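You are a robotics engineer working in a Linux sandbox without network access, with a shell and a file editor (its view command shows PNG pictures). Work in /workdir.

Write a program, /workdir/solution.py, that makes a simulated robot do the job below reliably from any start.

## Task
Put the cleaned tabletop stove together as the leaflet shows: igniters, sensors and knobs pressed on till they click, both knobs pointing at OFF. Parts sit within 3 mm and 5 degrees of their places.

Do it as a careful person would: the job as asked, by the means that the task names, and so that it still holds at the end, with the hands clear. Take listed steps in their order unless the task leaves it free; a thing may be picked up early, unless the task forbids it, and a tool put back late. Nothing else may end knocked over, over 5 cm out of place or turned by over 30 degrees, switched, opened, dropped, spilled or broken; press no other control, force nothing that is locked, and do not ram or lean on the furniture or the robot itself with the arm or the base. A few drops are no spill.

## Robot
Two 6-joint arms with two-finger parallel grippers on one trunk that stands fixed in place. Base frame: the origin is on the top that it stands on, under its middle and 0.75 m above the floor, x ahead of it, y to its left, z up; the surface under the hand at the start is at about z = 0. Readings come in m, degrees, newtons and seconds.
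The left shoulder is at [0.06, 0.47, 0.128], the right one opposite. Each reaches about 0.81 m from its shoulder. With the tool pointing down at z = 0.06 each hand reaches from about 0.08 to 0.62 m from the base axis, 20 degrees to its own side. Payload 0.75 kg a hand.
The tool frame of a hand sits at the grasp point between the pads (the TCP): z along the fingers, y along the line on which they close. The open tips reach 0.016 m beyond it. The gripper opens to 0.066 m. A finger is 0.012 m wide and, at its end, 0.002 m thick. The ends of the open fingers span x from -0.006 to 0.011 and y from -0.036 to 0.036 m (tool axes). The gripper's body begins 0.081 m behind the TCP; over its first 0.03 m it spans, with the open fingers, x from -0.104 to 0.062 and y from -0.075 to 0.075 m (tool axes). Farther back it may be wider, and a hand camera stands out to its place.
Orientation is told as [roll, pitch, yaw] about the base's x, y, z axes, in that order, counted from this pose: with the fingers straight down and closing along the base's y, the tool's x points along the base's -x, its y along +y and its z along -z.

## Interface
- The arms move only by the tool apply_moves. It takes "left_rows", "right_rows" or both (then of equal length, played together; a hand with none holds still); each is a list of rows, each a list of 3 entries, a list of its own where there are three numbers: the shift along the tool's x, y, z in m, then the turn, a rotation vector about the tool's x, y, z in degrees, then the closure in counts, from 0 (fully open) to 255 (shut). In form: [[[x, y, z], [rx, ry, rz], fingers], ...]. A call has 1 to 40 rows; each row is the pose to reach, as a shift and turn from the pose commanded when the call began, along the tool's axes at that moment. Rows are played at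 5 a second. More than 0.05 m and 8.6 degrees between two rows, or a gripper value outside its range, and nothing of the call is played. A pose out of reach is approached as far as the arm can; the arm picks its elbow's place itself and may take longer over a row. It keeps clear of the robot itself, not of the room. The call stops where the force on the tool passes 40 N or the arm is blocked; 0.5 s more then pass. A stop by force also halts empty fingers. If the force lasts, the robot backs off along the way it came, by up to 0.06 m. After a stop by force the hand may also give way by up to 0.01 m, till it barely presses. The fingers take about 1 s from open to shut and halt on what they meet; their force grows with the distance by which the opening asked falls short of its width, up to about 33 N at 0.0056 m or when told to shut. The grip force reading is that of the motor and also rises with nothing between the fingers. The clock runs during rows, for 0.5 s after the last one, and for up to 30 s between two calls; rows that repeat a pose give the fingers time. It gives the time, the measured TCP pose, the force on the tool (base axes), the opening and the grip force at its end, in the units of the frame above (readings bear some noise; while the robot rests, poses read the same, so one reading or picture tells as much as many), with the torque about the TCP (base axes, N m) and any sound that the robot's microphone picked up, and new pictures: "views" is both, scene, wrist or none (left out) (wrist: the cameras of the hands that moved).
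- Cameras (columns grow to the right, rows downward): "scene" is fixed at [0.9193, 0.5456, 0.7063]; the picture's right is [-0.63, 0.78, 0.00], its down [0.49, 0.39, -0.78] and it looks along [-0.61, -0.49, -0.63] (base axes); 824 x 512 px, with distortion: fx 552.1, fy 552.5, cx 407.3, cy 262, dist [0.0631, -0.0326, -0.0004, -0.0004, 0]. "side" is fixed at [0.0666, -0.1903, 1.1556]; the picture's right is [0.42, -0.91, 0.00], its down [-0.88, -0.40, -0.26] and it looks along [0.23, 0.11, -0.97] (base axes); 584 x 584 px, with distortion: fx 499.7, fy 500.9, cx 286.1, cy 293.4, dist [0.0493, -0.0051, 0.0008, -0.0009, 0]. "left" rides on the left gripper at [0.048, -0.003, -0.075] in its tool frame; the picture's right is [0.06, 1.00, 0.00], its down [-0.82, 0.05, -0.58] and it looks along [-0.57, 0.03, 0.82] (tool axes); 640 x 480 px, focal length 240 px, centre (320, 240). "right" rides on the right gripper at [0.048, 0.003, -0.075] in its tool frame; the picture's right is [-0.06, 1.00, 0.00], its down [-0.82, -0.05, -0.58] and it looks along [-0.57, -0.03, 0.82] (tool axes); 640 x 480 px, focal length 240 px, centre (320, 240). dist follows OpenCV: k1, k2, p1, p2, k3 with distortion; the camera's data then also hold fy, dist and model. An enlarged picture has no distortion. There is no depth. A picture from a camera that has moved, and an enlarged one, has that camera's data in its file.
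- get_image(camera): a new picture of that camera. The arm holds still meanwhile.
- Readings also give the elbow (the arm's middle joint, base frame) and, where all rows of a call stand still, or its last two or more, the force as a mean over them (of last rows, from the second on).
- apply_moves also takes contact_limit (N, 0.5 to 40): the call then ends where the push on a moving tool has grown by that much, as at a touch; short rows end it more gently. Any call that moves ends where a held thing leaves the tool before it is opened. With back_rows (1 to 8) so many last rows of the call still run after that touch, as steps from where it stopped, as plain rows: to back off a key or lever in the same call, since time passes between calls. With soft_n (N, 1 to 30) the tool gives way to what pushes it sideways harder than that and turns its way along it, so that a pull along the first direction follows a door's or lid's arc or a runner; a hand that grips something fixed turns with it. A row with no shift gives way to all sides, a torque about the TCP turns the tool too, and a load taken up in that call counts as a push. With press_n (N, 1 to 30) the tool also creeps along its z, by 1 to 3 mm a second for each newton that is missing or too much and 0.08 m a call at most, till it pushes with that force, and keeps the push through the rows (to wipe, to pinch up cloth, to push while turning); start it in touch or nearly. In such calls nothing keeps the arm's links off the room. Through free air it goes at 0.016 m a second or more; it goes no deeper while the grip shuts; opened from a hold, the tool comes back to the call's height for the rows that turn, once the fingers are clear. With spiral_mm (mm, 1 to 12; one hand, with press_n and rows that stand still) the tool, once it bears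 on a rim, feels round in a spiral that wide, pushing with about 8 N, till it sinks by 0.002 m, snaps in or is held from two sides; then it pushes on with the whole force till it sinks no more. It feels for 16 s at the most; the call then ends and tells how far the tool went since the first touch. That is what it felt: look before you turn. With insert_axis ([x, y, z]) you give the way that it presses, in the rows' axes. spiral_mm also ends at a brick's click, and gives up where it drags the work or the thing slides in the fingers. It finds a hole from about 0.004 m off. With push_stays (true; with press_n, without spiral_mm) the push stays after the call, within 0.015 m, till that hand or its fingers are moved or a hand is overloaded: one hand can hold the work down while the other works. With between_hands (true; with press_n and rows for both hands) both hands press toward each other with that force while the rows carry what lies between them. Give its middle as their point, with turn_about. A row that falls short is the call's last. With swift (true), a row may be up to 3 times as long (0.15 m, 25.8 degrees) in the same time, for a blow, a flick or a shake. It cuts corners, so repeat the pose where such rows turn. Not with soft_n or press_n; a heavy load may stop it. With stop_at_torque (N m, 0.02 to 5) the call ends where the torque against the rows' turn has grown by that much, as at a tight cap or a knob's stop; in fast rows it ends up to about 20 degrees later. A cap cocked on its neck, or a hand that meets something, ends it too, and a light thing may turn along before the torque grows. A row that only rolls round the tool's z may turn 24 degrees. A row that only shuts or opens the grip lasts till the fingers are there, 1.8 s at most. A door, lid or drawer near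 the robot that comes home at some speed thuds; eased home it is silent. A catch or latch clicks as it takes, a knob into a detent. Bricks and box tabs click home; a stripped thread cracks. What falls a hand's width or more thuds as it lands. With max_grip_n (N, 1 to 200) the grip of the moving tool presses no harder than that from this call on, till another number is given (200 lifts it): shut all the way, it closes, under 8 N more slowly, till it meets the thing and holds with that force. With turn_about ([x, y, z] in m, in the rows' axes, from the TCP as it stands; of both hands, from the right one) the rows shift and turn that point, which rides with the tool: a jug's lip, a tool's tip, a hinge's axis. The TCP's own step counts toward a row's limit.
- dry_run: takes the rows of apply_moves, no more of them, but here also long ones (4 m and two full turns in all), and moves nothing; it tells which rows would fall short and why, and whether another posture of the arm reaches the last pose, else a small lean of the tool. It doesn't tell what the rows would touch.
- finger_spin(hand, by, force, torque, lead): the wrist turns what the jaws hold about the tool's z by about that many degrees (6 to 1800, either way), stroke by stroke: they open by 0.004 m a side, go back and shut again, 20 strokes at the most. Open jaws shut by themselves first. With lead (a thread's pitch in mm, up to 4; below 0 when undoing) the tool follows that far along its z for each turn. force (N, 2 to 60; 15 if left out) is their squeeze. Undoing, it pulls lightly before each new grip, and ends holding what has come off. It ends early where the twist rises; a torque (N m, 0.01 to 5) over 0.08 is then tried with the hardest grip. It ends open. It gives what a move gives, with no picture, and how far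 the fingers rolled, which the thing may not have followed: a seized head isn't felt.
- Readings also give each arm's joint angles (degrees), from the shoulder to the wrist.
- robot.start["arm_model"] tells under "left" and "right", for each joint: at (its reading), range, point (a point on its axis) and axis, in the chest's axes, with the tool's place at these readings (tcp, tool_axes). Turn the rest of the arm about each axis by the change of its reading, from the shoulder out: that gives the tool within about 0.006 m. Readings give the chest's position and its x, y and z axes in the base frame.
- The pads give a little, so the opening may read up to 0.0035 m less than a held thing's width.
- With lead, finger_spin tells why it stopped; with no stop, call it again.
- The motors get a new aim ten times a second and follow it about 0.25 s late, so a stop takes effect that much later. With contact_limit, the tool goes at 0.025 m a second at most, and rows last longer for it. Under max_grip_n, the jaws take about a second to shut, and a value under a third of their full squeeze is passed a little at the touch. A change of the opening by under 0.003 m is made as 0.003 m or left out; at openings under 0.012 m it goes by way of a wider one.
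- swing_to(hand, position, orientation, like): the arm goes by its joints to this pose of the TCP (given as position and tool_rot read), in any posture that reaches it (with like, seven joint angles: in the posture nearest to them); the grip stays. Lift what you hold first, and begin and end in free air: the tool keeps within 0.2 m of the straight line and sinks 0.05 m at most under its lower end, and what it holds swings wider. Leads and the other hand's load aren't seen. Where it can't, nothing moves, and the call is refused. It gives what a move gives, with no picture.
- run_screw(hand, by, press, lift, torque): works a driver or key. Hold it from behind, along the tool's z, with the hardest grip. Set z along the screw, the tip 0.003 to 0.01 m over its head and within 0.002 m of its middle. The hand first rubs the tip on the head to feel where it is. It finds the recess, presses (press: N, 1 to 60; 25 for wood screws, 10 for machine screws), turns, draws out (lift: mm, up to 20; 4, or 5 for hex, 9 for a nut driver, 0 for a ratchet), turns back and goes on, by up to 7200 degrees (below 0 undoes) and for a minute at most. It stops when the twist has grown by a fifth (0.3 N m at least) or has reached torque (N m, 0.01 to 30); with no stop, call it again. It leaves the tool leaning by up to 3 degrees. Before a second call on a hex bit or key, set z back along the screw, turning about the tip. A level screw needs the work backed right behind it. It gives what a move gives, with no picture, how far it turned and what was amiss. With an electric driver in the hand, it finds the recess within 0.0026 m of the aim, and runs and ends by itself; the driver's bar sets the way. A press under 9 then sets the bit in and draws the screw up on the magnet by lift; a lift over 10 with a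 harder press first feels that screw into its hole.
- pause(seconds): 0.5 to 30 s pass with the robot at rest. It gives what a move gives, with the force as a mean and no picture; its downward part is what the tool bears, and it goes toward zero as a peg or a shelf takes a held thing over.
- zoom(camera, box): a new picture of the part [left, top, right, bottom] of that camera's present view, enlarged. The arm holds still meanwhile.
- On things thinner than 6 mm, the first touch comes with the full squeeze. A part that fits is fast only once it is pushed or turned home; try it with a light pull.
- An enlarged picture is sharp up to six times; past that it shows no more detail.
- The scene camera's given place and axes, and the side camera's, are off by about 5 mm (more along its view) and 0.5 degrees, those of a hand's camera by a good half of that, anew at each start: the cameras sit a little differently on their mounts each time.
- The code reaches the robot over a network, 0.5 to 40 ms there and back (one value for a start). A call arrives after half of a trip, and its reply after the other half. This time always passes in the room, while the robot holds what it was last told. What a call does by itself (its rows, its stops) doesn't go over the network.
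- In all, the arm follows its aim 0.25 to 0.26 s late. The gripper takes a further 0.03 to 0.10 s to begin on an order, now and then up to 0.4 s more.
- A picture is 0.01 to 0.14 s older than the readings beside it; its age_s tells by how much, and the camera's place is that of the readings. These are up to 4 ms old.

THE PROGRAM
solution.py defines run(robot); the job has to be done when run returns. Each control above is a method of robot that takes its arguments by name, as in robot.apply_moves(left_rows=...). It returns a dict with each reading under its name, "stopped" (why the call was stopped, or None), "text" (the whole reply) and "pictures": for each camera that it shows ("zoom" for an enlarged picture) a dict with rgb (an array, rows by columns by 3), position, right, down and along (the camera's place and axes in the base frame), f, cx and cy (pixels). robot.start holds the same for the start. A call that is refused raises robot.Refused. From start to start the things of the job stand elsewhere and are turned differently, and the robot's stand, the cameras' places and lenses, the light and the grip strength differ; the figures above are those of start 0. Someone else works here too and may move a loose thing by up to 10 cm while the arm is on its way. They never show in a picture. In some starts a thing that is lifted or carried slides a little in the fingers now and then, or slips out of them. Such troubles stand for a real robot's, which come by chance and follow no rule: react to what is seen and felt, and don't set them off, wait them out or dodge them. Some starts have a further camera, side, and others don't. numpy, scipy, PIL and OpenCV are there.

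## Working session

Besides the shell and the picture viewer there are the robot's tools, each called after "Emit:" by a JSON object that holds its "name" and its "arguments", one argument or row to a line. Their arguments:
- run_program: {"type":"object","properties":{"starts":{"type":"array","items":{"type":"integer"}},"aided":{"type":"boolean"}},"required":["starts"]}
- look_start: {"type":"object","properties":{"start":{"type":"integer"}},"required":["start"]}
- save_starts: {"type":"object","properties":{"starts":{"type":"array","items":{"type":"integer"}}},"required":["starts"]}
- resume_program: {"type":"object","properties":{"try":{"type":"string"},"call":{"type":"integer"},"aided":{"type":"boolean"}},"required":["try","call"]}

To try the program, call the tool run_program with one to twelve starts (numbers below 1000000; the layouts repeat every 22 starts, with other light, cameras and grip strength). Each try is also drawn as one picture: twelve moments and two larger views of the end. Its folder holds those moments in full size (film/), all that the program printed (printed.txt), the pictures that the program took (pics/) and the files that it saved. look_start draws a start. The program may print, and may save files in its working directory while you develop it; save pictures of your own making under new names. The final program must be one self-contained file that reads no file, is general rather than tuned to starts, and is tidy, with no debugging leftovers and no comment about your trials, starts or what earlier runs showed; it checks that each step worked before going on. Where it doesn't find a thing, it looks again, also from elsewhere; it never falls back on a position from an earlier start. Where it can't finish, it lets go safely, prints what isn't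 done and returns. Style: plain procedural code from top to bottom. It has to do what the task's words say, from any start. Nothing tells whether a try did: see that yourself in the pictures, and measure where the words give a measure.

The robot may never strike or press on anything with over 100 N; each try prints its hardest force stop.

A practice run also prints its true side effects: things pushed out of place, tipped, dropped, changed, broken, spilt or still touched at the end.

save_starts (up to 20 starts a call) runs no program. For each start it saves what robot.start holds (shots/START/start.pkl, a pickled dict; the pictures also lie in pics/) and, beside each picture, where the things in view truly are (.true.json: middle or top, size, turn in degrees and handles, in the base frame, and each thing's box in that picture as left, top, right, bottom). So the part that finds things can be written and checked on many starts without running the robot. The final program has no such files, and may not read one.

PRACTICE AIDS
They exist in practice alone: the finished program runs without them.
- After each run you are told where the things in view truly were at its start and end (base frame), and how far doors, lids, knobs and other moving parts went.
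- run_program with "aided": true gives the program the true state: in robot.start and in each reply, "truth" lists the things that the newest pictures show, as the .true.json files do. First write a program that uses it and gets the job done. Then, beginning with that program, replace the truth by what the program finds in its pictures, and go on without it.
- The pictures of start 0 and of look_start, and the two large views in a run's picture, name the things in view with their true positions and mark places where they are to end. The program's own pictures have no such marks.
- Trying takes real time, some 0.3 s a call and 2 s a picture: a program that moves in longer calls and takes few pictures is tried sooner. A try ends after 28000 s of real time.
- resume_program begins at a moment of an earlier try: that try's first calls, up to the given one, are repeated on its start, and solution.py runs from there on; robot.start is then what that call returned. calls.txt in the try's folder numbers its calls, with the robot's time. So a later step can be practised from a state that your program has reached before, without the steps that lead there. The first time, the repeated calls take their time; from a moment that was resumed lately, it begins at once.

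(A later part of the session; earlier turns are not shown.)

```bash
cd /workdir && ls && wc -l src/*.py && cat mk.sh && cat src/a_head.py src/b_arm.py
```

```text
__pycache__
ba.py
ba1.py
ba2.py
blob.py
c0.py
cal.py
cal2.py
exp.py
fing.py
lagfit.py
lib0.py
lib1.py
lib2.py
lm.py
mk.sh
mont.py
off.py
pics
runs
shots
show.py
solution.py
src
src_022
start0
tmp
tri.py
   91 src/a_head.py
  192 src/b_arm.py
  173 src/c_vision.py
   76 src/d_stove.py
   39 src/dev.py
   62 src/e_calibrate.py
   19 src/exp1.py
   37 src/exp2.py
   26 src/exp3.py
   18 src/exp4.py
   18 src/exp5.py
   45 src/exp6.py
  118 src/f_parts.py
  211 src/g_room.py
  110 src/h_fallen.py
  255 src/i_work.py
 1490 total
#!/bin/bash
# builds solution.py with the harness; "final" builds it without
cd /workdir/src
if [ "$1" = final ]; then for f in [a-z]_*.py; do grep -v '#dbg' $f; echo; echo; done | python3 -c "import sys;sys.stdout.write(sys.stdin.read().rstrip()+'\n')" > ../solution.py
else for f in [a-z]_*.py "$@" dev.py; do cat $f; echo; echo; done > ../solution.py; fi
python3 -m py_compile ../solution.py
"""Puts the tabletop stove together, in the order of its leaflet.

Each arm first calibrates itself and its hand camera on the bare stove. The parts are then found on the
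table and fitted one by one: looked at, gripped, measured in the hand, lowered or pressed home, and checked.
Lengths are in metres and angles in radians; a pose is a 4 x 4 matrix in the base frame.
"""
import itertools

import cv2
import numpy as np
from scipy.ndimage import gaussian_filter1d
from scipy.optimize import lsq_linear
from scipy.spatial.transform import Rotation

MM = 0.001
DEG = np.pi / 180
UP = np.array([0.0, 0.0, 1.0])


class Trouble(Exception):
    """A step did not work out."""


# ---------------------------------------------------------------- poses

def pose_of(position=(0, 0, 0), turn=(0, 0, 0)):
    pose = np.eye(4)
    pose[:3, :3] = cv2.Rodrigues(np.array(turn, float))[0]
    pose[:3, 3] = position
    return pose


def spin(angle):
    return pose_of(turn=(0, 0, angle))


def raised(pose, height):
    return pose_of(height * UP) @ pose


def inverse(pose):
    return np.linalg.inv(pose)


def moved(pose, points):
    return np.asarray(points) @ pose[:3, :3].T + pose[:3, 3]


def turn_of(pose):
    return Rotation.from_matrix(pose[:3, :3]).as_rotvec()


def yaw_of(pose):
    return np.arctan2(pose[1, 0], pose[0, 0])


def tilt_of(pose):
    return np.arccos(np.clip(pose[2, 2], -1, 1))


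def wrapped(angle, period=2 * np.pi):
    return (angle + period / 2) % period - period / 2


def heading(angle):
    return np.array([np.cos(angle), np.sin(angle), 0.0])


def unit(vectors):
    return vectors / (np.linalg.norm(vectors, axis=-1, keepdims=True) + 1e-12)


def hand_pose(position, yaw=0.0, pitch=0.0, roll=0.0):
    """A pose of the hand, with the angles counted from fingers straight down."""
    return pose_of(position) @ spin(yaw) @ pose_of(turn=(0, pitch, 0)) @ pose_of(turn=(roll, 0, 0)) @ FINGERS_DOWN


def best_fit(residuals, spread, start=None, rounds=4):
    """The parameters that make the residuals small, given their prior spread around zero; outliers count little."""
    spread = np.asarray(spread, float)
    x = np.zeros(len(spread)) if start is None else start / spread
    for _ in range(rounds):
        error = residuals(x * spread)
        slope = np.array([(residuals((x + step) * spread) - error) / 1e-3 for step in 1e-3 * np.eye(len(x))]).T
        for _ in range(3):
            weighted = slope.T / (1 + error ** 2)
            step = -np.linalg.solve(weighted @ slope + np.eye(len(x)), weighted @ error + x)
            x, error = x + step, error + slope @ step
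    return x * spread


# ---------------------------------------------------------------- the arms

FINGERS_DOWN = np.diag([-1.0, 1.0, -1.0, 1.0])
UPPER_ARM = np.array([0.0595, 0.0, 0.3])
FOREARM = 0.3
WRIST_TO_TCP = 0.1997
TCP_TO_TIPS = pose_of((4 * MM, 0, 16.5 * MM))  # A hand's pose is that of the point between its fingers' ends.
FULL_GAP = 0.0659
# The joints' working ranges in degrees; the waist counts inward, where the trunk is in its way.
JOINTS_LOW, JOINTS_HIGH = np.array([-90, -95, 36, -80, 22, -168]), np.array([75.3, 64, 165, 80, 120, 168])
JOINTS_SPARE = np.array([0.7, 4, 12, 60, 4, 6])  # by how much those ranges may be passed on the way
STIFFNESS = np.array([200.0, 240.0, 230.0, 80.0, 150.0, 40.0])  # N m per radian, shoulder to wrist


def new_arm(robot, name):
    side = 1 if name == "left" else -1
    picture = robot.start["pictures"][name]
    arm = dict(robot=robot, name=name, side=side, shoulder=np.array([0.06, 0.47 * side, 0.128]),
               units=np.array([-side, 1, 1, 1, 1, 1]) * DEG, offsets=np.zeros(6), closure=0, load=None, sounds="")
    take_readings(arm, robot.start)
    arm["told_mount"] = arm["mount"] = inverse(tcp_pose(arm, arm["joints"])) @ camera_pose(picture)
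    arm["aim"] = arm["joints"]
    return arm


def tcp_pose(arm, q):
    upper = pose_of(arm["shoulder"]) @ spin(q[0]) @ pose_of(turn=(0, q[1], 0))
    wrist = upper @ pose_of(UPPER_ARM, (0, q[2], 0)) @ pose_of(FOREARM * UP, (0, 0, q[3]))
    return wrist @ pose_of(turn=(0, q[4], 0)) @ pose_of(WRIST_TO_TCP * UP, (0, 0, q[5]))


def tcp_joints(arm, tcp):
    wrist = tcp[:3, 3] - WRIST_TO_TCP * tcp[:3, 2] - arm["shoulder"]
    upper, kink = np.linalg.norm(UPPER_ARM), np.arctan2(UPPER_ARM[0], UPPER_ARM[2])
    bend = np.arccos(np.clip((wrist @ wrist - upper ** 2 - FOREARM ** 2) / (2 * upper * FOREARM), -1, 1))
    waist = np.arctan2(wrist[1], wrist[0])
    lean = np.arctan2(np.hypot(*wrist[:2]), wrist[2]) - np.arctan2(FOREARM * np.sin(bend), upper + FOREARM * np.cos(bend))
    rest = (spin(waist) @ pose_of(turn=(0, lean + bend, 0))).T @ tcp
    return np.array([waist, lean - kink, bend + kink, np.arctan2(rest[1, 2], rest[0, 2]),
                     np.arccos(np.clip(rest[2, 2], -1, 1)), np.arctan2(rest[2, 1], -rest[2, 0])])


def hand_at(arm, q=None):
    """Where the hand truly is at these joint readings."""
    return tcp_pose(arm, (arm["joints"] if q is None else q) + arm["offsets"]) @ TCP_TO_TIPS


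def joints_for(arm, hand):
    return tcp_joints(arm, hand @ inverse(TCP_TO_TIPS)) - arm["offsets"]


def wrist_of(hand):
    return moved(hand, -TCP_TO_TIPS[:3, 3] - WRIST_TO_TCP * UP)


def reachable(arm, hand):
    q = joints_for(arm, hand) / arm["units"]
    return bool(np.all(q > JOINTS_LOW) and np.all(q < JOINTS_HIGH))


def take_readings(arm, reply):
    name = arm["name"]
    roll, pitch, yaw = np.array(reply[name + "_tool_rot"]) * DEG
    arm["joints"] = tcp_joints(arm, hand_pose(reply[name + "_position"], yaw, pitch, roll))
    arm["gap"] = reply[name + "_finger_gap"]
    arm["push"] = reply[name + "_contact_force"][2]
    arm["sounds"] += str(reply.get("heard") or "")
    arm["reply"] = reply  #dbg


def joint_lag(arm, q):
    """How far the joints rest from their aim under their own weight, and by how much friction widens that."""
    out = np.hypot(*(wrist_of(hand_at(arm, q)) - arm["shoulder"])[:2])
    sag = np.array([0, 2.8 * out - 0.3, 0.55, 0, 0, 0])
    friction = np.array([0.14, max(1.9 * out - 0.25, 0.15), 0.45, 0.2, 0.22, 0.2])
    return sag * DEG, friction * DEG


def order(arm, control, **arguments):
    """Calls one of the robot's controls, and raises Trouble if it is refused, is stopped or falls short."""
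    try:
        reply = getattr(arm["robot"], control)(**arguments)
    except arm["robot"].Refused as refusal:
        raise Trouble(str(refusal))
    take_readings(arm, reply)
    if reply["stopped"] or "out of reach" in reply["text"]:
        arm["aim"] = arm["joints"]
        raise Trouble(reply["stopped"] or "the arm fell short")


def play(arm, aims):
    """Sends the joints through these aims, one a row."""
    poses = [tcp_pose(arm, arm["aim"])]
    for before, aim in zip([arm["aim"]] + aims, aims):
        step = inverse(poses[-1]) @ tcp_pose(arm, aim)
        count = 1 + int(max(np.linalg.norm(step[:3, 3]) / 0.042, np.linalg.norm(turn_of(step)) / (7.5 * DEG)))
        poses += [tcp_pose(arm, before + (aim - before) * (k + 1) / count) for k in range(count)]
    for first in range(0, len(poses) - 1, 40):
        steps = [inverse(poses[first]) @ pose for pose in poses[first + 1:first + 41]]
        rows = [[step[:3, 3].tolist(), (turn_of(step) / DEG).tolist(), arm["closure"]] for step in steps]
        order(arm, "apply_moves", **{arm["name"] + "_rows": rows}, views="none")
    arm["aim"] = aims[-1]


def follow(arm, hands, rest=1):
    """Moves the hand along these poses, aiming past them by the lag to expect."""
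    aims, last = [], arm["joints"]
    for hand in hands:
        q = np.clip(joints_for(arm, hand) / arm["units"], JOINTS_LOW - JOINTS_SPARE, JOINTS_HIGH + JOINTS_SPARE) * arm["units"]
        sag, friction = joint_lag(arm, q)
        aims.append(q - sag + friction * np.tanh((q - last) / (0.1 * DEG)))
        last = q
    play(arm, aims + aims[-1:] * rest)


def step_down(arm, goal, point):
    """Brings a point of the hand slowly to its place at a lower pose.

    Shoulder, elbow and wrist only turn on the way they turn in a descent, so that their friction keeps its sign.
    """
    def miss(q):
        hand = hand_at(arm, q)
        return np.r_[(moved(goal, point) - moved(hand, point)) / (0.2, 0.2, 0.6) / MM, turn_of(goal @ inverse(hand)) / DEG]

    q = arm["joints"]
    slope = np.array([miss(q) - miss(q + step) for step in 1e-5 * np.eye(6)]).T / 1e-5
    step = lsq_linear(slope, miss(q), ([-1, 0, 0, 0, -1, -1], [1, 1, 1, 1e-9, 0, 1]), "bvls").x
    start = np.where([0, 1, 1, 0, 1, 0], arm["aim"], q + joint_lag(arm, q)[1] * np.tanh(step / (0.04 * DEG)))
    count = 2 + int(max(moved(hand_at(arm), point)[2] - moved(goal, point)[2], 0) / (3 * MM))
    play(arm, [start + step * min((k + 1) / count, 1) for k in range(count + 1)])


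def lower(arm, goal, point=(0, 0, 0)):
    """Lowers the hand to a pose in ever shorter steps."""
    for _ in range(9):
        height = moved(hand_at(arm), point)[2] - moved(goal, point)[2]
        if height < 1 * MM:
            break
        step_down(arm, raised(goal, max(0.5 * height - 1.5 * MM, 0)), point)
    dbg('lowered',_,(moved(hand_at(arm), point) - moved(goal, point))/MM,turn_of(hand_at(arm) @ inverse(goal))/DEG)  #dbg


def lead_for(arm, point, force):
    """By how much the joints' aim has to lead for a point of the hand to push straight down with this force."""
    heights = [moved(hand_at(arm, arm["joints"] + step), point)[2] for step in 1e-4 * np.eye(7, 6)]
    return -force * (np.array(heights[:6]) - heights[6]) / 1e-4 / STIFFNESS


def relax(arm):
    """Takes the aim back to where the arm is, so that it pushes on nothing."""
    play(arm, [arm["joints"] - joint_lag(arm, arm["joints"])[0]] * 2)


def set_fingers(arm, gap):
    arm["closure"] = int(np.clip(255 * (1 - gap / FULL_GAP), 0, 255))
    play(arm, [arm["aim"]] * 2)


def swing(arm, hand):
    """Moves through free air to a pose given outright, after which the arm's aim is known exactly."""
    q = joints_for(arm, hand)
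    aim = q - joint_lag(arm, q)[0]
    tcp = tcp_pose(arm, aim)
    angles = Rotation.from_matrix((tcp @ FINGERS_DOWN)[:3, :3]).as_euler("xyz", degrees=True)
    like = np.insert(aim / DEG * [-arm["side"], 1, 1, -arm["side"], 1, -arm["side"]], 2, 0)
    order(arm, "swing_to", hand=arm["name"], position=tcp[:3, 3].tolist(), orientation=angles.tolist(), like=like.tolist())
    arm["aim"] = aim


def polar(arm, hand):
    """The wrist's distance and bearing from the shoulder, the hand's height, and its angles from that bearing."""
    wrist = wrist_of(hand) - arm["shoulder"]
    bearing = np.arctan2(wrist[1], wrist[0])
    roll, pitch, yaw = Rotation.from_matrix((hand @ FINGERS_DOWN)[:3, :3]).as_euler("xyz")
    return np.array([np.hypot(*wrist[:2]), bearing, hand[2, 3], wrapped(yaw - bearing), pitch, roll])


def from_polar(arm, place):
    out, bearing, height, yaw, pitch, roll = place
    hand = hand_pose((0, 0, 0), bearing + yaw, pitch, roll)
    hand[:3, 3] = arm["shoulder"] + out * heading(bearing) - wrist_of(hand)
    hand[2, 3] = height
    return hand


def arc(arm, start, end, pace=0.03):
    """Poses from start to end, round the shoulder, about a pace apart."""
    a, b = polar(arm, start), polar(arm, end)
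    count = 1 + int(np.linalg.norm((b - a) * [1, 0.45, 1, 0.28, 0.28, 0.28]) / pace)
    return [from_polar(arm, a + (b - a) * (k + 1) / count) for k in range(count)]
```

```bash
cd /workdir && cat src/c_vision.py src/d_stove.py src/e_calibrate.py
```

```text
# ---------------------------------------------------------------- pictures and outlines

WHOLE, NEARER = (0, 0, 640, 480), (120, 0, 520, 300)
FOCAL = 240.3
BRIGHTER, DARKER, WARMER, LESS_RED = (0.33, 0.33, 0.33), (-0.33, -0.33, -0.33), (0.8, 0.5, -0.7), (-1, 0.3, 0.9)


def rings(*profile, at=(0, 0), count=72):
    """Points on level circles, each given as (radius, height) in mm."""
    angles = np.arange(count) * 2 * np.pi / count
    return MM * np.vstack([np.c_[at[0] + r * np.cos(angles), at[1] + r * np.sin(angles), np.full(count, z)]
                           for r, z in profile])


def block(xs, ys, zs):
    """The corners of a box, given in mm."""
    return MM * np.array(list(itertools.product(xs, ys, zs)), float)


def finger(sign, gap):
    """The corners of one finger in the hand's frame."""
    corners = np.vstack([block((-5.2, 5.2), (0, 1.4), (0,)), block((-30, 24), (5.5, 29), (-68,))])
    return (corners + [0, gap / 2, 0]) * [1, sign, 1]


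def camera_pose(picture):
    pose = pose_of(picture["position"])
    pose[:3, :3] = Rotation.from_matrix(np.array([picture["right"], picture["down"], picture["along"]]).T).as_matrix()
    return pose


def camera_at(arm, q):
    return tcp_pose(arm, q + arm["offsets"]) @ arm["mount"]


def look(arm, box=WHOLE):
    """A picture of the hand's camera, with where that camera truly is and what the fingers hide in it."""
    robot, name = arm["robot"], arm["name"]
    reply = robot.get_image(camera=name) if box == WHOLE else robot.zoom(camera=name, box=list(box))
    picture = next(iter(reply["pictures"].values()))
    view = dict(arm=arm, image=picture["rgb"].astype(np.float32), f=picture["f"], gap=arm["gap"],
                centre=np.array([picture["cx"], picture["cy"]]),
                joints=tcp_joints(arm, camera_pose(picture) @ inverse(arm["told_mount"])))
    place_view(view)
    return view


def place_view(view):
    view["hand"] = hand_at(view["arm"], view["joints"])
    view["camera"] = camera_at(view["arm"], view["joints"])
    view["hidden"] = covered(view, [moved(view["hand"], finger(sign, view["gap"])) for sign in (-1, 1)], 2)


def project(view, points, camera=None):
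    camera = view["camera"] if camera is None else camera
    local = (points - camera[:3, 3]) @ camera[:3, :3]
    return view["centre"] + view["f"] * local[..., :2] / np.maximum(local[..., 2:], 1e-3)


def covered(view, solids, margin):
    """The pixels that convex solids cover, widened by a margin in pixels of the whole picture."""
    mask = np.zeros(view["image"].shape[:2], np.uint8)
    for solid in solids:
        hull = cv2.convexHull(np.clip(project(view, solid), -9999, 9999).astype(np.int32))
        cv2.fillConvexPoly(mask, hull, 1)
        cv2.polylines(mask, [hull], True, 1, 1 + int(2 * margin * view["f"] / FOCAL))
    return mask > 0


def in_sight(view, pixels):
    rows, columns = view["hidden"].shape
    inside = (pixels > 3).all(-1) & (pixels < [columns - 3, rows - 3]).all(-1)
    spots = np.where(inside[..., None], pixels, 0).astype(int)
    return inside & ~view["hidden"][spots[..., 1], spots[..., 0]]


def outline(view, solid, pose, spacing=4):
    """Points along the outline of a convex solid, in its own frame, with their pixels and outward normals."""
    rays = moved(pose, solid) - view["camera"][:3, 3]
    flat = rays[:, :2] / np.maximum(-rays[:, 2:], 5 * MM)
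    corners = solid[cv2.convexHull(flat.astype(np.float32), returnPoints=False)[:, 0]]
    corners = np.vstack([corners, corners[:1]])
    along = np.r_[0, np.cumsum(np.linalg.norm(np.diff(corners, axis=0), axis=1))]
    count = np.clip(along[-1] * view["f"] / np.linalg.norm(rays.mean(0)) / spacing, 24, 200)
    steps = (np.arange(int(count)) + 0.5) * along[-1] / int(count)
    points, ahead = (np.stack([np.interp(s, along, c) for c in corners.T], 1) for s in (steps, steps + 1e-5))
    pixels = project(view, moved(pose, points))
    return points, pixels, unit(project(view, moved(pose, ahead)) - pixels)[:, ::-1] * [-1, 1]


def sample(image, pixels):
    pixels = (pixels - 0.5).astype(np.float32)
    return cv2.remap(image, pixels[..., 0], pixels[..., 1], cv2.INTER_LINEAR, borderMode=cv2.BORDER_REPLICATE)


def find_edges(view, pixels, normals, reach, change):
    """How far along each normal the nearest strong edge lies, and whether there is one.

    change weighs the colours by how they grow outward across the edge; with None, any change counts.
    """
    steps = np.arange(-reach - 3, reach + 3.01, 0.5)
    lines = pixels[:, None] + steps[:, None] * normals[:, None]
    across = (normals[:, ::-1] * [1, -1])[:, None]
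    colours = sum(sample(view["image"], lines + k * across) for k in (-1, 0, 1)) / 3
    slope = 2 * gaussian_filter1d(colours, 2, axis=1, order=1)[:, 6:-6]
    strength = np.linalg.norm(slope, axis=2) / np.sqrt(3) if change is None else slope @ np.array(change)
    steps = steps[6:-6]
    best = np.argmax(strength * np.exp(-0.5 * (steps / reach) ** 2), axis=1)
    inner = np.clip(best, 1, len(steps) - 2)
    a, b, c = (strength[np.arange(len(best)), inner + k] for k in (-1, 0, 1))
    shift = steps[inner] + 0.25 * np.clip((a - c) / np.minimum(a - 2 * b + c, -1e-6), -2, 2)
    return shift, (best == inner) & (b > 2.5)


def match_edges(view, shape, pose, reach):
    """For a shape, a list of (solid, change): its outline points, the edges found for them, the normals,
    and how many points should have been found."""
    found, shown, total = [(np.zeros((0, 3)), np.zeros((0, 2)), np.zeros((0, 2)))], 0, 0
    for solid, change in shape:
        points, pixels, normals = outline(view, solid, pose)
        seen = in_sight(view, pixels)
        shown, total = shown + seen.sum(), total + len(seen)
        if seen.any():
            shift, ok = find_edges(view, pixels[seen], normals[seen], np.clip(np.ptp(pixels, axis=0).max() / 3, 2, reach), change)
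            found.append((points[seen][ok], (pixels[seen] + shift[:, None] * normals[seen])[ok], normals[seen][ok]))
    return tuple(np.concatenate(column) for column in zip(*found)) + (max(shown, min(0.6 * total, 80)),)


def misfit(view, match, pose, camera=None):
    return ((project(view, moved(pose, match[0]), camera) - match[1]) * match[2]).sum(1)


def fit_shape(views, shape, guess, spread, slack, start=None):
    """Fits a shape's outlines to edges up to slack away; spread tells how far it may shift and turn on its own axes.

    Returns the pose and the share of the outline that then lies on an edge.
    """
    def misfits(y):
        return np.concatenate([misfit(view, match, guess @ pose_of(y[:3], y[3:])) for view, match in zip(views, matches)])

    scale = views[0]["f"] / np.linalg.norm(moved(guess, shape[0][0].mean(0)) - views[0]["camera"][:3, 3])
    near = max(1, 0.35 * MM * scale)
    x = np.zeros(6) if start is None else start
    for reach in np.geomspace(max(slack * scale, 3 * near), 2 * near, 5):
        matches = [match_edges(view, shape, guess @ pose_of(x[:3], x[3:]), reach) for view in views]
        x = best_fit(lambda y: misfits(y) / (reach / 4), spread, x, 2)
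    return guess @ pose_of(x[:3], x[3:]), (np.abs(misfits(x)) < near).sum() / sum(match[3] for match in matches)


def top_view(view, corner, size, height, grain):
    """The picture laid on a level plane, with x down the rows and y along them, and where it shows that plane."""
    x, y = (corner[k] + grain * np.arange(int(size[k] / grain)) for k in (0, 1))
    pixels = project(view, np.stack(np.broadcast_arrays(x[:, None], y[None, :], height), -1))
    return sample(view["image"], pixels), in_sight(view, pixels)


def edge_field(image, seen, floor=2.0):
    """The edges of a picture as complex numbers of twice their angle, near one in size where they are clear."""
    smooth = cv2.GaussianBlur(image, (0, 0), 1.0)
    slope = (cv2.Sobel(smooth, -1, 0, 1) + 1j * cv2.Sobel(smooth, -1, 1, 0)) / 8
    return (slope ** 2).mean(2) / ((np.abs(slope) ** 2).mean(2) + floor ** 2) * seen


def circle_score(field, radius):
    """For each pixel, how much of a circle of this radius round it runs along edges."""
    steps = np.arange(-int(radius) - 3, int(radius) + 4)
    offset = steps[:, None] + 1j * steps[None, :]
    weight = np.exp(-0.5 * (np.abs(offset) - radius) ** 2)
    kernel = weight / weight.sum() * np.exp(2j * np.angle(offset))
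    return sum(cv2.filter2D(part(field).astype(np.float32), -1, part(kernel).astype(np.float32),
                            borderType=cv2.BORDER_CONSTANT) for part in (np.real, np.imag))


# ---------------------------------------------------------------- the stove

# The stove's frame lies on its top, midway between the burners, with x from the knobs to the burners.
STOVE_TOP = 57.7 * MM
BURNER_Y = 92.0
VALVE_X = -118.0
PIN = (-25.8, 28.1)
PLATE_TOP = 4.8


def stove_shape():
    corners = block((-143.2, 83.8), (-181, 181), (-46, -4))
    ball = unit(np.array(list(itertools.product((-1, -0.4, 0, 0.4, 1), repeat=3))))
    shape = [((corners[:, None] + 4 * MM * ball).reshape(-1, 3), DARKER)]
    for y in (BURNER_Y, -BURNER_Y):
        shape += [(rings((45.85, 0), (45.85, 3.8), (44.85, PLATE_TOP), at=(0, y)), WARMER),
                  (rings((6.8, PLATE_TOP), at=(PIN[0], y - PIN[1])), LESS_RED),
                  (rings((6.8, PLATE_TOP), at=(PIN[0], y + PIN[1])), DARKER),
                  (rings((11.6, 21.5), at=(0, y)), BRIGHTER),
                  (rings((8, 0), (8, 6.8), (7, 7.8), at=(VALVE_X, y)), WARMER)]
    return shape


def stove_solids():
    """The stove and the leaflet's stand behind it, whose leaning board is told as steps."""
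    solids = [block((-147, 88), (-185, 185), (-58, 0)), block((108, 335), (-215, 215), (-58, -28))]
    solids += [block((x, x + 16), (-215, 215), (2.14 * (x - 135), 2.14 * (x - 120))) for x in range(112, 260, 16)]
    for y in (BURNER_Y, -BURNER_Y):
        solids += [rings((15, 0), (15, 22), at=(0, y), count=12), rings((8, 0), (8, 20), at=(VALVE_X, y), count=12)]
        solids += [rings((3, 0), (3, 15), at=(PIN[0], y + side * PIN[1]), count=8) for side in (-1, 1)]
    return solids


STOVE_SHAPE, STOVE_SOLIDS = stove_shape(), stove_solids()


def stove_guesses(view):
    """Likely poses of the bare stove in a picture: two dark plates on a bright top, the burners' distance apart."""
    corner, grain = np.array([0.15, -0.5]), 3 * MM
    image, seen = top_view(view, corner, (0.55, 0.9), STOVE_TOP + PLATE_TOP * MM, grain)
    warmth = (image @ np.array(WARMER, np.float32)) * seen
    steps = np.arange(-24, 25)
    distance = np.hypot(steps[:, None], steps[None, :]) * grain
    inner, outer = (cv2.filter2D(warmth, -1, zone / zone.sum()) for zone in
                    (distance < 0.04, (distance > 0.05) & (distance < 0.066)))
    score = cv2.GaussianBlur((outer - inner) * (1 + circle_score(edge_field(image, seen), 0.046 / grain)), (0, 0), 1)
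    peaks = np.argwhere((score == cv2.dilate(score, np.ones((15, 15)))) & (score > 0) & seen)
    peaks = sorted(peaks, key=lambda peak: -score[tuple(peak)])[:8]
    guesses = []
    for a, b in itertools.permutations(peaks, 2):
        across = (a - b) * grain
        if abs(np.hypot(*across) - 2 * BURNER_Y * MM) < 0.03 and across[1] > abs(across[0]):
            guesses.append(pose_of((*(corner + (a + b) / 2 * grain), STOVE_TOP), (0, 0, np.arctan2(-across[0], across[1]))))
    return guesses[:4]


def locate_stove(view, guesses):
    """The pose of the stove as this picture shows it, however the camera is tilted, and how well it fits."""
    leans = [(0, 0), (3, 0), (-3, 0), (0, 3), (0, -3)]
    fits = [fit_shape([view], STOVE_SHAPE, guess, [0.02] * 3 + [0.08] * 3, 0.018, np.array([0, 0, 0, a, b, 0]) * DEG)
            for guess in guesses for a, b in leans]
    return max(fits, key=lambda fit: fit[1], default=(None, 0))


def viewing_pose(arm, target, distance, roll=0.0, lean=0.0, sideways=0.0):
    """A pose that shows the target above the fingertips, leaning outward by as much as the reach calls for, if any."""
    towards = np.asarray(target) - arm["shoulder"]
    bearing = np.arctan2(towards[1], towards[0])
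    for extra in sorted(np.arange(-40, 61, 4) * DEG, key=abs):
        hand = hand_pose(target, bearing, -lean - extra, sideways) @ spin(-roll)
        hand = hand @ pose_of((0.15 * distance - 0.044, 0, 0.0915 - distance))
        if reachable(arm, hand):
            return hand
    return None


# ---------------------------------------------------------------- calibration

ARM_SPREAD = np.r_[np.array([2, 1, 1, 4, 3, 3]) * DEG, [4 * MM] * 3, [0.4 * DEG] * 3]
FIRST_LOOKS = ((0.37, -0.08), (0.33, -0.16), (0.43, 0.0), (0.3, 0.0), (0.45, -0.18))
# What to look at on the stove (x, y), from how far, and the hand's roll, lean and sideways lean in degrees.
CALIBRATION_LOOKS = (((-0.05, 0.0), 0.27, 120, 5, 0), ((-0.05, 0.06), 0.2, 60, 5, 20), ((-0.02, 0.03), 0.25, 0, 30, 0),
                     ((-0.05, 0.09), 0.18, 0, 0, -20), ((-0.04, 0.07), 0.22, -70, 5, -15), ((-0.03, 0.03), 0.26, -130, 5, 10))


def parking_pose(arm):
    return hand_pose((0.26, 0.5 * arm["side"], 0.22))


def look_from(arm, hand):
    if hand is not None:
        follow(arm, arc(arm, hand_at(arm), hand), rest=2)
    return look(arm)


def adjust_arms(arms, views, values):
    """Fits the joints' offsets, the cameras' mounts and the stove's place to all the views of the stove."""
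    def use(x):
        for arm, errors in zip(arms, x[4:].reshape(-1, 12)):
            arm.update(offsets=errors[:6], mount=arm["told_mount"] @ pose_of(errors[6:9], errors[9:]))
        return pose_of(x[:3] + STOVE_TOP * UP, (0, 0, x[3]))

    def residuals(x):
        stove = use(x)
        return np.concatenate([misfit(view, view["match"], stove, camera_at(view["arm"], view["joints"]))
                               for view in views])

    values = best_fit(residuals, np.r_[1, 1, 0.3 * MM, 1, ARM_SPREAD, ARM_SPREAD], values)
    return values, use(values)


def calibrate(arms):
    """Shows each arm the stove from several sides, corrects its model from that, and returns the stove's pose."""
    views, values, stove = [], np.zeros(28), None
    for arm in arms:
        side = arm["side"]
        for x, y in FIRST_LOOKS:
            view = look_from(arm, viewing_pose(arm, (x, y, STOVE_TOP), 0.35, 40 * DEG * side, 20 * DEG))
            seen, share = locate_stove(view, stove_guesses(view) + [stove] * bool(views))
            if share > 0.65:
                break
        else:
            raise Trouble("the stove was not found")
        for next_look in CALIBRATION_LOOKS + (None,):
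            if share > 0.6:
                view["match"] = match_edges(view, STOVE_SHAPE, seen, 2)
                values[:2] = values[:2] if views else seen[:2, 3]
                views.append(view)
                values, stove = adjust_arms(arms, views, values)
            if next_look:
                (x, y), distance, roll, lean, sideways = next_look
                view = look_from(arm, viewing_pose(arm, moved(stove, (x, y * side, 0)), distance,
                                                   roll * DEG * side, lean * DEG, sideways * DEG * side))
                seen, share = locate_stove(view, [stove])
        if sum(view["arm"] is arm for view in views) < 4:
            raise Trouble("the %s hand's camera could not be calibrated" % arm["name"])
        follow(arm, arc(arm, hand_at(arm), parking_pose(arm)))
    return stove
```

```bash
cd /workdir && cat src/f_parts.py src/g_room.py
```

```text
# ---------------------------------------------------------------- the parts

LESS_BLUE, LESS_WHITE = (1, 0, -1), (0, -0.5, -0.5)
HUES = {"grey": (0, 180), "blue": (220, 40), "yellow": (51.5, 18.5), "copper": (22.5, 10.5), "red": (336, 36)}
PAN_BARS = [moved(spin(k * np.pi / 2), block((36.2, 72.5), (-2.7, 2.7), (67,))) for k in range(4)]


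def kind(colour, face, rim, shape, sides, height, **more):
    """A kind of part, in its own frame (origin under its middle) and in mm.

    face is a circle (radius, height) that shows its colour, and rim the circle that it is first found by.
    """
    return dict(dict(colour=colour, face=face, rim=rim, shape=shape, sides=[(solid, None) for solid in sides], hole=0, mark=None, clicks=0,
                     topples=180, round=True, turns=[0], loose_grips=more.get("grips"),
                     solids=[rings((rim[0], 0), (rim[0], height), count=24)]), **more)


def circles(*edges):
    return [(rings((radius, height)), change) for radius, height, change in edges]


def plug(colour):
    shape = circles((6.1, 24, None)) + [(rings((6.1, 0), (6.1, 24), count=36), None), (rings((1.2, 34), count=12), None)]
    sides = [rings((6.1, 0), (6.1, 24), (3.5, 27), count=24), rings((1.4, 27), (1.2, 34), count=12)]
    return kind(colour, (4.3, 25.5), (6.1, 24), shape, sides, 34, clicks=19, entry=10, grips=[(0, 0, 12, 0, 11.2, 23)])


def burner_base(r):
    shape = circles((r - 0.3, 28, None), (r - 5, 26.5, None), (7, 21.7, BRIGHTER))
    sides = [rings((r - 0.3, 17), (r - 0.3, 28)), rings((8.7, 0), (8.7, 17))]
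    return kind("grey", (r - 2, 28), (r - 0.3, 28), shape, sides, 28, entry=17, grips=[(0, 0, 19.5, 0, 2 * r - 1.3, 66)])


def flame_ring(r):
    shape = circles((r - 0.3, 16, None), (r - 10.2, 16, None))
    sides = [rings((r - 0.3, 5.5), (r - 0.3, 16)), rings((r - 5.3, 0), (r - 5.3, 5.5))]
    return kind("yellow", (r - 5, 16), (r - 0.3, 16), shape, sides, 16, entry=5.5, grips=[(0, 0, 7.5, 0, 2 * r - 1.3, 66)])


def burner_cap(r):
    shape = [(rings((r + 0.6, 5), (r + 0.6, 11.1), (0.7 * r, 13)), LESS_BLUE)]
    sides = [shape[0][0], rings((r - 11.5, 0), (r - 11.5, 5))]
    return kind("blue", (r / 2, 13), (r + 0.6, 9), shape, sides, 14, entry=5, grips=[(0, 0, 4, 0, 2 * r - 0.9, 66)])


# A grip is (x, y, z of the fingers' ends, yaw in degrees, gap when held, gap to come with).
# entry is the height over its seat at which a part first meets what guides it. mark gives a part's turn:
# the radius and height of the circle on which bright features lie, and how many there are. A part that clicks
# can be pressed again with its grip raised by that much, so that the fingers bear on its shoulder.
KINDS = {
    "plate": kind("grey", (92, 18), (100, 20), circles((100, 20, DARKER)), [], 26),
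    "pan support": kind("grey", (70, 10.2), (72.8, 10.2), circles((72.8, 10.2, None), (66.8, 10.2, None))
                        + [(bar, None) for bar in PAN_BARS], [rings((72.8, 0), (72.8, 10.2))], 67, topples=60, round=False, turns=range(0, 90, 15),
                        hole=66.8, mark=(50, 67, 4), entry=15,
                        solids=[rings((73, 0), (73, 10), count=24)] + [np.vstack([bar, bar * [1, 1, 0]]) for bar in PAN_BARS],
                        grips=[(48, 0, 54, 0, 5.4, 24)]),
    "drip ring": kind("grey", (52, 3), (65.1, 15), circles((65.1, 15, None), (62.5, 15, None), (46.7, 3, None)),
                      [rings((64, 0), (65.1, 15)), rings((46.7, 0))], 15, topples=60, hole=46.7, entry=4.8,
                      grips=[(0, y, 6.5, 0, 2.2, 15) for y in (-63.7, 63.7)]),
    "large burner cap": burner_cap(28), "small burner cap": burner_cap(22),
    "large flame ring": flame_ring(28), "small flame ring": flame_ring(22),
    "large burner base": burner_base(28), "small burner base": burner_base(22),
    "knob": kind("red", (13, 12), (18, 11), [(rings((18, 0), (18, 11.7)), LESS_RED),
                                             (block((1.9, 15.6), (-1.7, 1.7), (25,)), LESS_WHITE)],
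                 [rings((18, 0), (18, 11.7)), block((-16, 16), (-4.5, 4.5), (11.7, 25))], 25,
                 mark=(9, 25, 1), clicks=1.5, entry=12, turns=range(0, 180, 45), loose_grips=[(0, 0, 4, 0, 35.5, 50)],
                 grips=[(0, 0, 15.5, yaw, 8.6, 22) for yaw in (0, 180)]),
    "bezel": kind("grey", (15, 8), (21, 8), circles((21, 8, None), (8.5, 8, None)), [rings((21, 0), (21, 8))], 8, entry=8,
                  grips=[(0, 0, 2, 0, 40.7, 55)]),
    "flame sensor": plug("copper"), "igniter": plug("grey"),
}


def colour_at(view, points):
    pixels = project(view, points)
    pixels = pixels[in_sight(view, pixels)]
    return np.median(sample(view["image"], pixels[None])[0], axis=0) + 1 if len(pixels) else np.ones(3, np.float32)


def coloured(colours, grey, name):
    """Which of these colours go by that name, judged against something dark grey in the same light."""
    hue, saturation, value = cv2.split(cv2.cvtColor(np.atleast_2d(colours / grey).reshape(-1, 1, 3), cv2.COLOR_RGB2HSV))
    middle, width = HUES[name]
    fits = (saturation < 0.3) & (value > 1.12) if name == "grey" else (saturation > 0.3) & (abs(wrapped(hue - middle, 360)) < width)
    return fits.reshape(colours.shape[:-1])


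def turned_to_mark(view, mark, pose):
    radius, height, count = mark
    brightness = sample(view["image"], project(view, moved(pose, rings((radius, height), count=180)))[None])[0, :, 1]
    folded = gaussian_filter1d(brightness.reshape(count, -1).mean(0), 1.5, mode="wrap")
    return pose @ spin(np.argmax(folded) * 2 * DEG)


def fit_standing(view, name, guess, slack):
    """Fits a part that stands upright within slack of the guess."""
    part = KINDS[name]
    spread = [slack, slack, 0.5 * MM, 0.2 * DEG, 0.2 * DEG, 4 * DEG if part["mark"] else 1e-6]
    return fit_shape([view], part["shape"], guess, spread, slack)


def has_colour(view, part, pose):
    face, table = (colour_at(view, moved(pose, rings(circle))) for circle in (part["face"], np.add(part["rim"], (5, 0))))
    return coloured(face, table, part["colour"])


def detect(view, name):
    """The best fit of a part of this kind among the circles that a picture shows on the table."""
    part, grain = KINDS[name], 1.5 * MM
    corner = view["camera"][:2, 3] - 0.36
    image, seen = top_view(view, corner, (0.72, 0.72), part["rim"][1] * MM, grain)
    score = circle_score(edge_field(image, seen), part["rim"][0] * MM / grain)
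    peaks = np.argwhere((score == cv2.dilate(score, np.ones((7, 7)))) & (score > 0.2))
    fits = []
    for peak in sorted(peaks, key=lambda peak: -score[tuple(peak)])[:8]:
        guess = pose_of((*(corner + peak * grain), 0))
        fits.append(fit_standing(view, name, turned_to_mark(view, part["mark"], guess) if part["mark"] else guess, 3 * MM))
    return max((fit for fit in fits if has_colour(view, part, fit[0])), key=lambda fit: fit[1], default=(None, 0))
# ---------------------------------------------------------------- what stands where, and the ways between

ROBOT_SOLIDS = [rings((55, 0), (55, 500), count=16)] + [rings((98, 0), (98, 160), at=(60, y), count=24) for y in (470, -470)]
# Spots to look down on: x, y to the arm's side, and the camera's distance.
SURVEY_SPOTS = ((0.19, 0.03, 0.32), (0.3, 0.2, 0.41), (0.44, 0.27, 0.41), (0.3, 0.35, 0.41), (0.36, 0.49, 0.41))
FURTHER_SPOTS = [(x, y, 0.3) for x in (0.14, 0.26, 0.38, 0.5, 0.62) for y in (0.08, 0.2, 0.32, 0.44, 0.56)]
MAP_CORNER, MAP_GRAIN, MAP_SIZE = np.array([-0.2, -0.9]), 2 * MM, (600, 900)


def new_world(arms, stove):
    things = [dict(name=name, pose=None, seen=False, fallen=False, fitted=False)
              for name in KINDS for _ in range(1 if name == "plate" or "small" in name or "large" in name else 2)]
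    return dict(arms=arms, stove=stove, things=things)


def solids_of(thing):
    return [moved(thing["pose"], solid) for solid in KINDS[thing["name"]]["solids"]]


def obstacles(world, but=None, seen_only=False):
    others = [thing for thing in world["things"]
              if thing is not but and thing["pose"] is not None and (thing["seen"] or not seen_only)]
    return [moved(world["stove"], solid) for solid in STOVE_SOLIDS] + [s for thing in others for s in solids_of(thing)]


def well_shown(view, name, pose):
    """Whether a picture would show a part at this pose fully, from above and large enough to be judged."""
    rim = moved(pose, rings(KINDS[name]["rim"]))
    pixels = project(view, rim)
    ray = unit(rim.mean(0) - view["camera"][:3, 3])
    return in_sight(view, pixels).mean() > 0.8 and ray[2] < -0.75 and np.ptp(pixels, axis=0).min() > 10


def take_stock(world, view, wanted=None):
    """Checks the loose things where a picture should show them, and looks in it for those that are missing."""
    for thing in world["things"]:
        name, pose, share = thing["name"], thing["pose"], 0
        if thing["fitted"] or thing["fallen"] or any(arm["load"] is thing for arm in world["arms"]):
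            continue
        rest = dict(view, hidden=view["hidden"] | covered(view, obstacles(world, thing, True) + ROBOT_SOLIDS, 0))
        if pose is not None and (thing is wanted or well_shown(rest, name, pose)):
            pose, share = fit_standing(view, name, pose, 4 * MM)
            if share<=0.6: dbg('lost',name,view['id'],share,thing['pose'][:3,3])  #dbg
            thing["seen"] = share > 0.6
        if not thing["seen"]:
            pose, share = detect(rest, name)
            thing["seen"] = share > 0.72 and well_shown(rest, name, pose)
            if thing['seen']: dbg('found',name,view['id'],round(share,2),pose[:3,3])  #dbg
        if thing["seen"] and share:
            thing["pose"] = pose


def look_at(world, arm, spot, distance, lean=0.0, sideways=0.0):
    """A picture of a spot from above, or None if the hand has no room there."""
    bearing = np.arctan2(spot[1] - arm["shoulder"][1], spot[0] - arm["shoulder"][0])
    hand = viewing_pose(arm, spot, distance, wrapped(-arm["side"] * np.pi / 2 - bearing), lean, sideways)
    heights = widened(height_map(obstacles(world) + ROBOT_SOLIDS), 20 * MM)
    if hand is None or depth_in(heights, moved(hand, hand_cloud(FULL_GAP))) > -25 * MM:
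        return None
    travel(world, arm, hand, FULL_GAP)
    return look(arm, NEARER)


def survey(world, spots, wanted):
    """Looks at the table from above these (arm, x, y, distance) in turn, until the wanted things have been seen."""
    for arm, x, y, distance in spots:
        view = not all(thing["seen"] for thing in wanted) and look_at(world, arm, (x, y, 0), distance)
        if view:
            take_stock(world, view)


def survey_spots(world, spots):
    return [(arm, x, y * arm["side"] - 0.04, distance) for arm in world["arms"] for x, y, distance in spots]


def height_map(solids):
    heights = np.zeros(MAP_SIZE, np.float32)
    for solid in sorted(solids, key=lambda solid: solid[:, 2].max()):
        corners = np.round((solid[:, 1::-1] - MAP_CORNER[::-1]) / MAP_GRAIN).astype(np.int32)
        cv2.fillConvexPoly(heights, cv2.convexHull(corners), float(solid[:, 2].max()))
    return heights


def widened(heights, margin):
    size = 1 + 2 * int(round(margin / MAP_GRAIN))
    return cv2.dilate(heights, cv2.getStructuringElement(cv2.MORPH_ELLIPSE, (size, size)))


def heights_at(heights, points):
    cells = np.clip(np.round((points[:, :2] - MAP_CORNER) / MAP_GRAIN).astype(int), 0, np.array(MAP_SIZE) - 1)
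    return heights[cells[:, 0], cells[:, 1]]


def depth_in(heights, points):
    """How far the worst of these points lies under the tops of things; below zero, how far above them."""
    return (heights_at(heights, points) - points[:, 2]).max()


def hand_cloud(gap):
    """Points on the fingers, the gripper's body and its cameras, in the hand's frame."""
    points = []
    for h in np.r_[0:20:4, 20:92:8]:
        back, front, thick = (np.interp(h, (0, 16, 36, 52, 68), size) for size in
                              ((-5.2, -11, -20, -26, -32), (5.2, 9, 14, 20, 25), (2, 8, 17, 25, 29)))
        ys = 500 * gap + np.array([0, thick / 2, thick])
        points.append(block(np.linspace(back, front, 5), np.r_[ys, -ys], (-h,)))
    for xs, half, zs in (((-41, 24), 77, (-91, -126)), ((24, 54), 22, (-88, -108)), ((-114, -41), 35, (-104, -150)),
                         ((-45, 40), 40, (-170, -215, -255))):
        points.append(block(np.linspace(*xs, 5), np.linspace(-half, half, half // 6), zs))
    return np.vstack(points)


def travel(world, arm, goal, gap=None):
    """Parks the other arm and takes this one to a pose, with the fingers opened to a gap if one is given."""
    for other in world["arms"]:
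        if other is not arm and np.linalg.norm(hand_at(other)[:3, 3] - parking_pose(other)[:3, 3]) > 0.03:
            carry(world, other, parking_pose(other))
            swing(other, parking_pose(other))
    if gap and gap < arm["gap"] - 1 * MM:
        set_fingers(arm, gap)
    carry(world, arm, goal)
    if gap and gap > arm["gap"] + 1 * MM:
        set_fingers(arm, gap)


def carry(world, arm, goal):
    """Moves the hand straight up, across at a height that clears everything, and straight down."""
    start = hand_at(arm)
    cloud = hand_cloud(arm["gap"])
    if arm["load"]:
        cloud = np.vstack([cloud] + [moved(arm["in_hand"], solid) for solid in KINDS[arm["load"]["name"]]["solids"]])
    heights = widened(height_map(obstacles(world, arm["load"])), 20 * MM)
    way = [(hand[2, 3], depth_in(heights, moved(hand, cloud)) + 25 * MM) for hand in [start] + arc(arm, start, goal, 0.015)]
    level = max([z + depth for z, depth in way if depth > 0], default=0)
    corners = [start] + [raised(hand, max(level - hand[2, 3], 0)) for hand in (start, goal)] + [goal]
    follow(arm, [hand for a, b in zip(corners, corners[1:]) for hand in arc(arm, a, b) + [b]])


# ---------------------------------------------------------------- choosing a grip

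PITCHES = np.array([0, -8, 8, -16, 16, -23, 23, -30, -36]) * DEG
ROOM = ((2 * MM, 1000), (4 * MM, 6), (8 * MM, 2), (14 * MM, 0.6))  # a margin, and the cost of not having it


def strain(arm, maps, hand, cloud, lift):
    """How awkward it is to bring the hand straight down to this pose; very large if it cannot be done."""
    if hand[2, 2] > -0.3 or not reachable(arm, hand) or not reachable(arm, raised(hand, lift)):
        return 1000
    q = joints_for(arm, hand) / DEG
    pitch, roll = np.arcsin(hand[2, :2]) / DEG
    points = moved(hand, cloud)
    cost = sum(weight * np.clip(depth_in(heights, points) / (4 * MM), 0, 1) for heights, (_, weight) in zip(maps, ROOM))
    cost += 0.5 * (pitch / (20 if pitch < 0 else 14)) ** 2 + (roll / 6) ** 2
    return cost + (max(62 - q[2], 0) / 12) ** 2 + (q[3] / 40) ** 2 + (q[5] / 135) ** 8


def turns_of(count):
    return [spin(2 * np.pi * k / count) for k in range(count)]


def best_plan(world, thing, grips, pitches, turns, targets):
    """The least awkward arm, grip and turn with which to take a thing to one of the (cost, pose) that targets(pitch) gives."""
    heights = height_map(obstacles(world, thing) + ROBOT_SOLIDS)
    maps = [widened(heights, margin) for margin, _ in ROOM]
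    plans = [dict(cost=1000)]
    for arm, (x, y, z, yaw, held, opening), pitch in itertools.product(world["arms"], grips, pitches):
        z = max(z, 1.2 + 5.2 * abs(np.sin(pitch)))
        grip = hand_pose(np.array([x, y, z]) * MM, yaw * DEG, pitch) @ pose_of(3 * MM * (1 - np.cos(pitch)) * UP)
        cloud = hand_cloud((opening + 2) * MM)
        costs = [strain(arm, maps, thing["pose"] @ turn @ grip, cloud, 0.14) for turn in turns]
        if min(costs) < 100:
            cost, place = min(((cost + strain(arm, maps, pose @ grip, cloud, 0.07), pose)
                               for cost, pose in targets(pitch)), key=lambda end: end[0])
            plans.append(dict(cost=cost + min(costs), arm=arm, grip=grip, held=held * MM, opening=opening * MM,
                              turn=turns[np.argmin(costs)], place=place))
    return min(plans, key=lambda plan: plan["cost"])


def plan_fitting(world, thing, seat):
    """How to take a part that stands on the table straight to its seat."""
    part = KINDS[thing["name"]]
    turns = turns_of(part["mark"][2] if part["mark"] else 24)
    return best_plan(world, thing, part["grips"], PITCHES, turns, lambda pitch: [(0, seat @ turn) for turn in turns])


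def free_spots(world, thing, seat):
    """The roomiest places on the table, with the cost of fitting a part from there."""
    world = dict(world, things=[other for other in world["things"] if other is not thing])
    free = height_map(obstacles(world) + ROBOT_SOLIDS) == 0
    spots = block(range(150, 521, 10), range(-550, 451, 10), (0,))
    room = heights_at(cv2.distanceTransform(free.astype(np.uint8), cv2.DIST_L2, 5), spots) * MAP_GRAIN
    room -= KINDS[thing["name"]]["rim"][0] * MM
    chosen = []
    while len(chosen) < 8 and room.max() > 10 * MM:
        pose = pose_of(spots[room.argmax()])
        chosen.append(((0.05 / room.max()) ** 2 + plan_fitting(world, dict(thing, pose=pose), seat)["cost"] / 2, pose))
        room[np.linalg.norm(spots - pose[:3, 3], axis=1) < 0.1] = 0
    return chosen


def plan_aside(world, thing, seat):
    """How to take a part as it lies and set it on a free spot, as nearly upright as the hand's pitch allows."""
    def targets(pitch):
        for limit in (38 * DEG, -55 * DEG, -68 * DEG):
            tilt = wrapped(limit - pitch) if not -68 * DEG < pitch < 38 * DEG else 0
            for (cost, spot), turn in itertools.product(spots, turns_of(12)):
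                yield cost + (tilt / (20 * DEG)) ** 2, spot @ turn @ resting(part, pose_of(turn=(0, tilt, 0)))

    part, spots = KINDS[thing["name"]], free_spots(world, thing, seat)
    pitches = np.arange(4 - part["topples"], part["topples"], 8) * DEG
    return best_plan(world, thing, part["loose_grips"], pitches, turns_of(24 if part["round"] else part["mark"][2]), targets)
```

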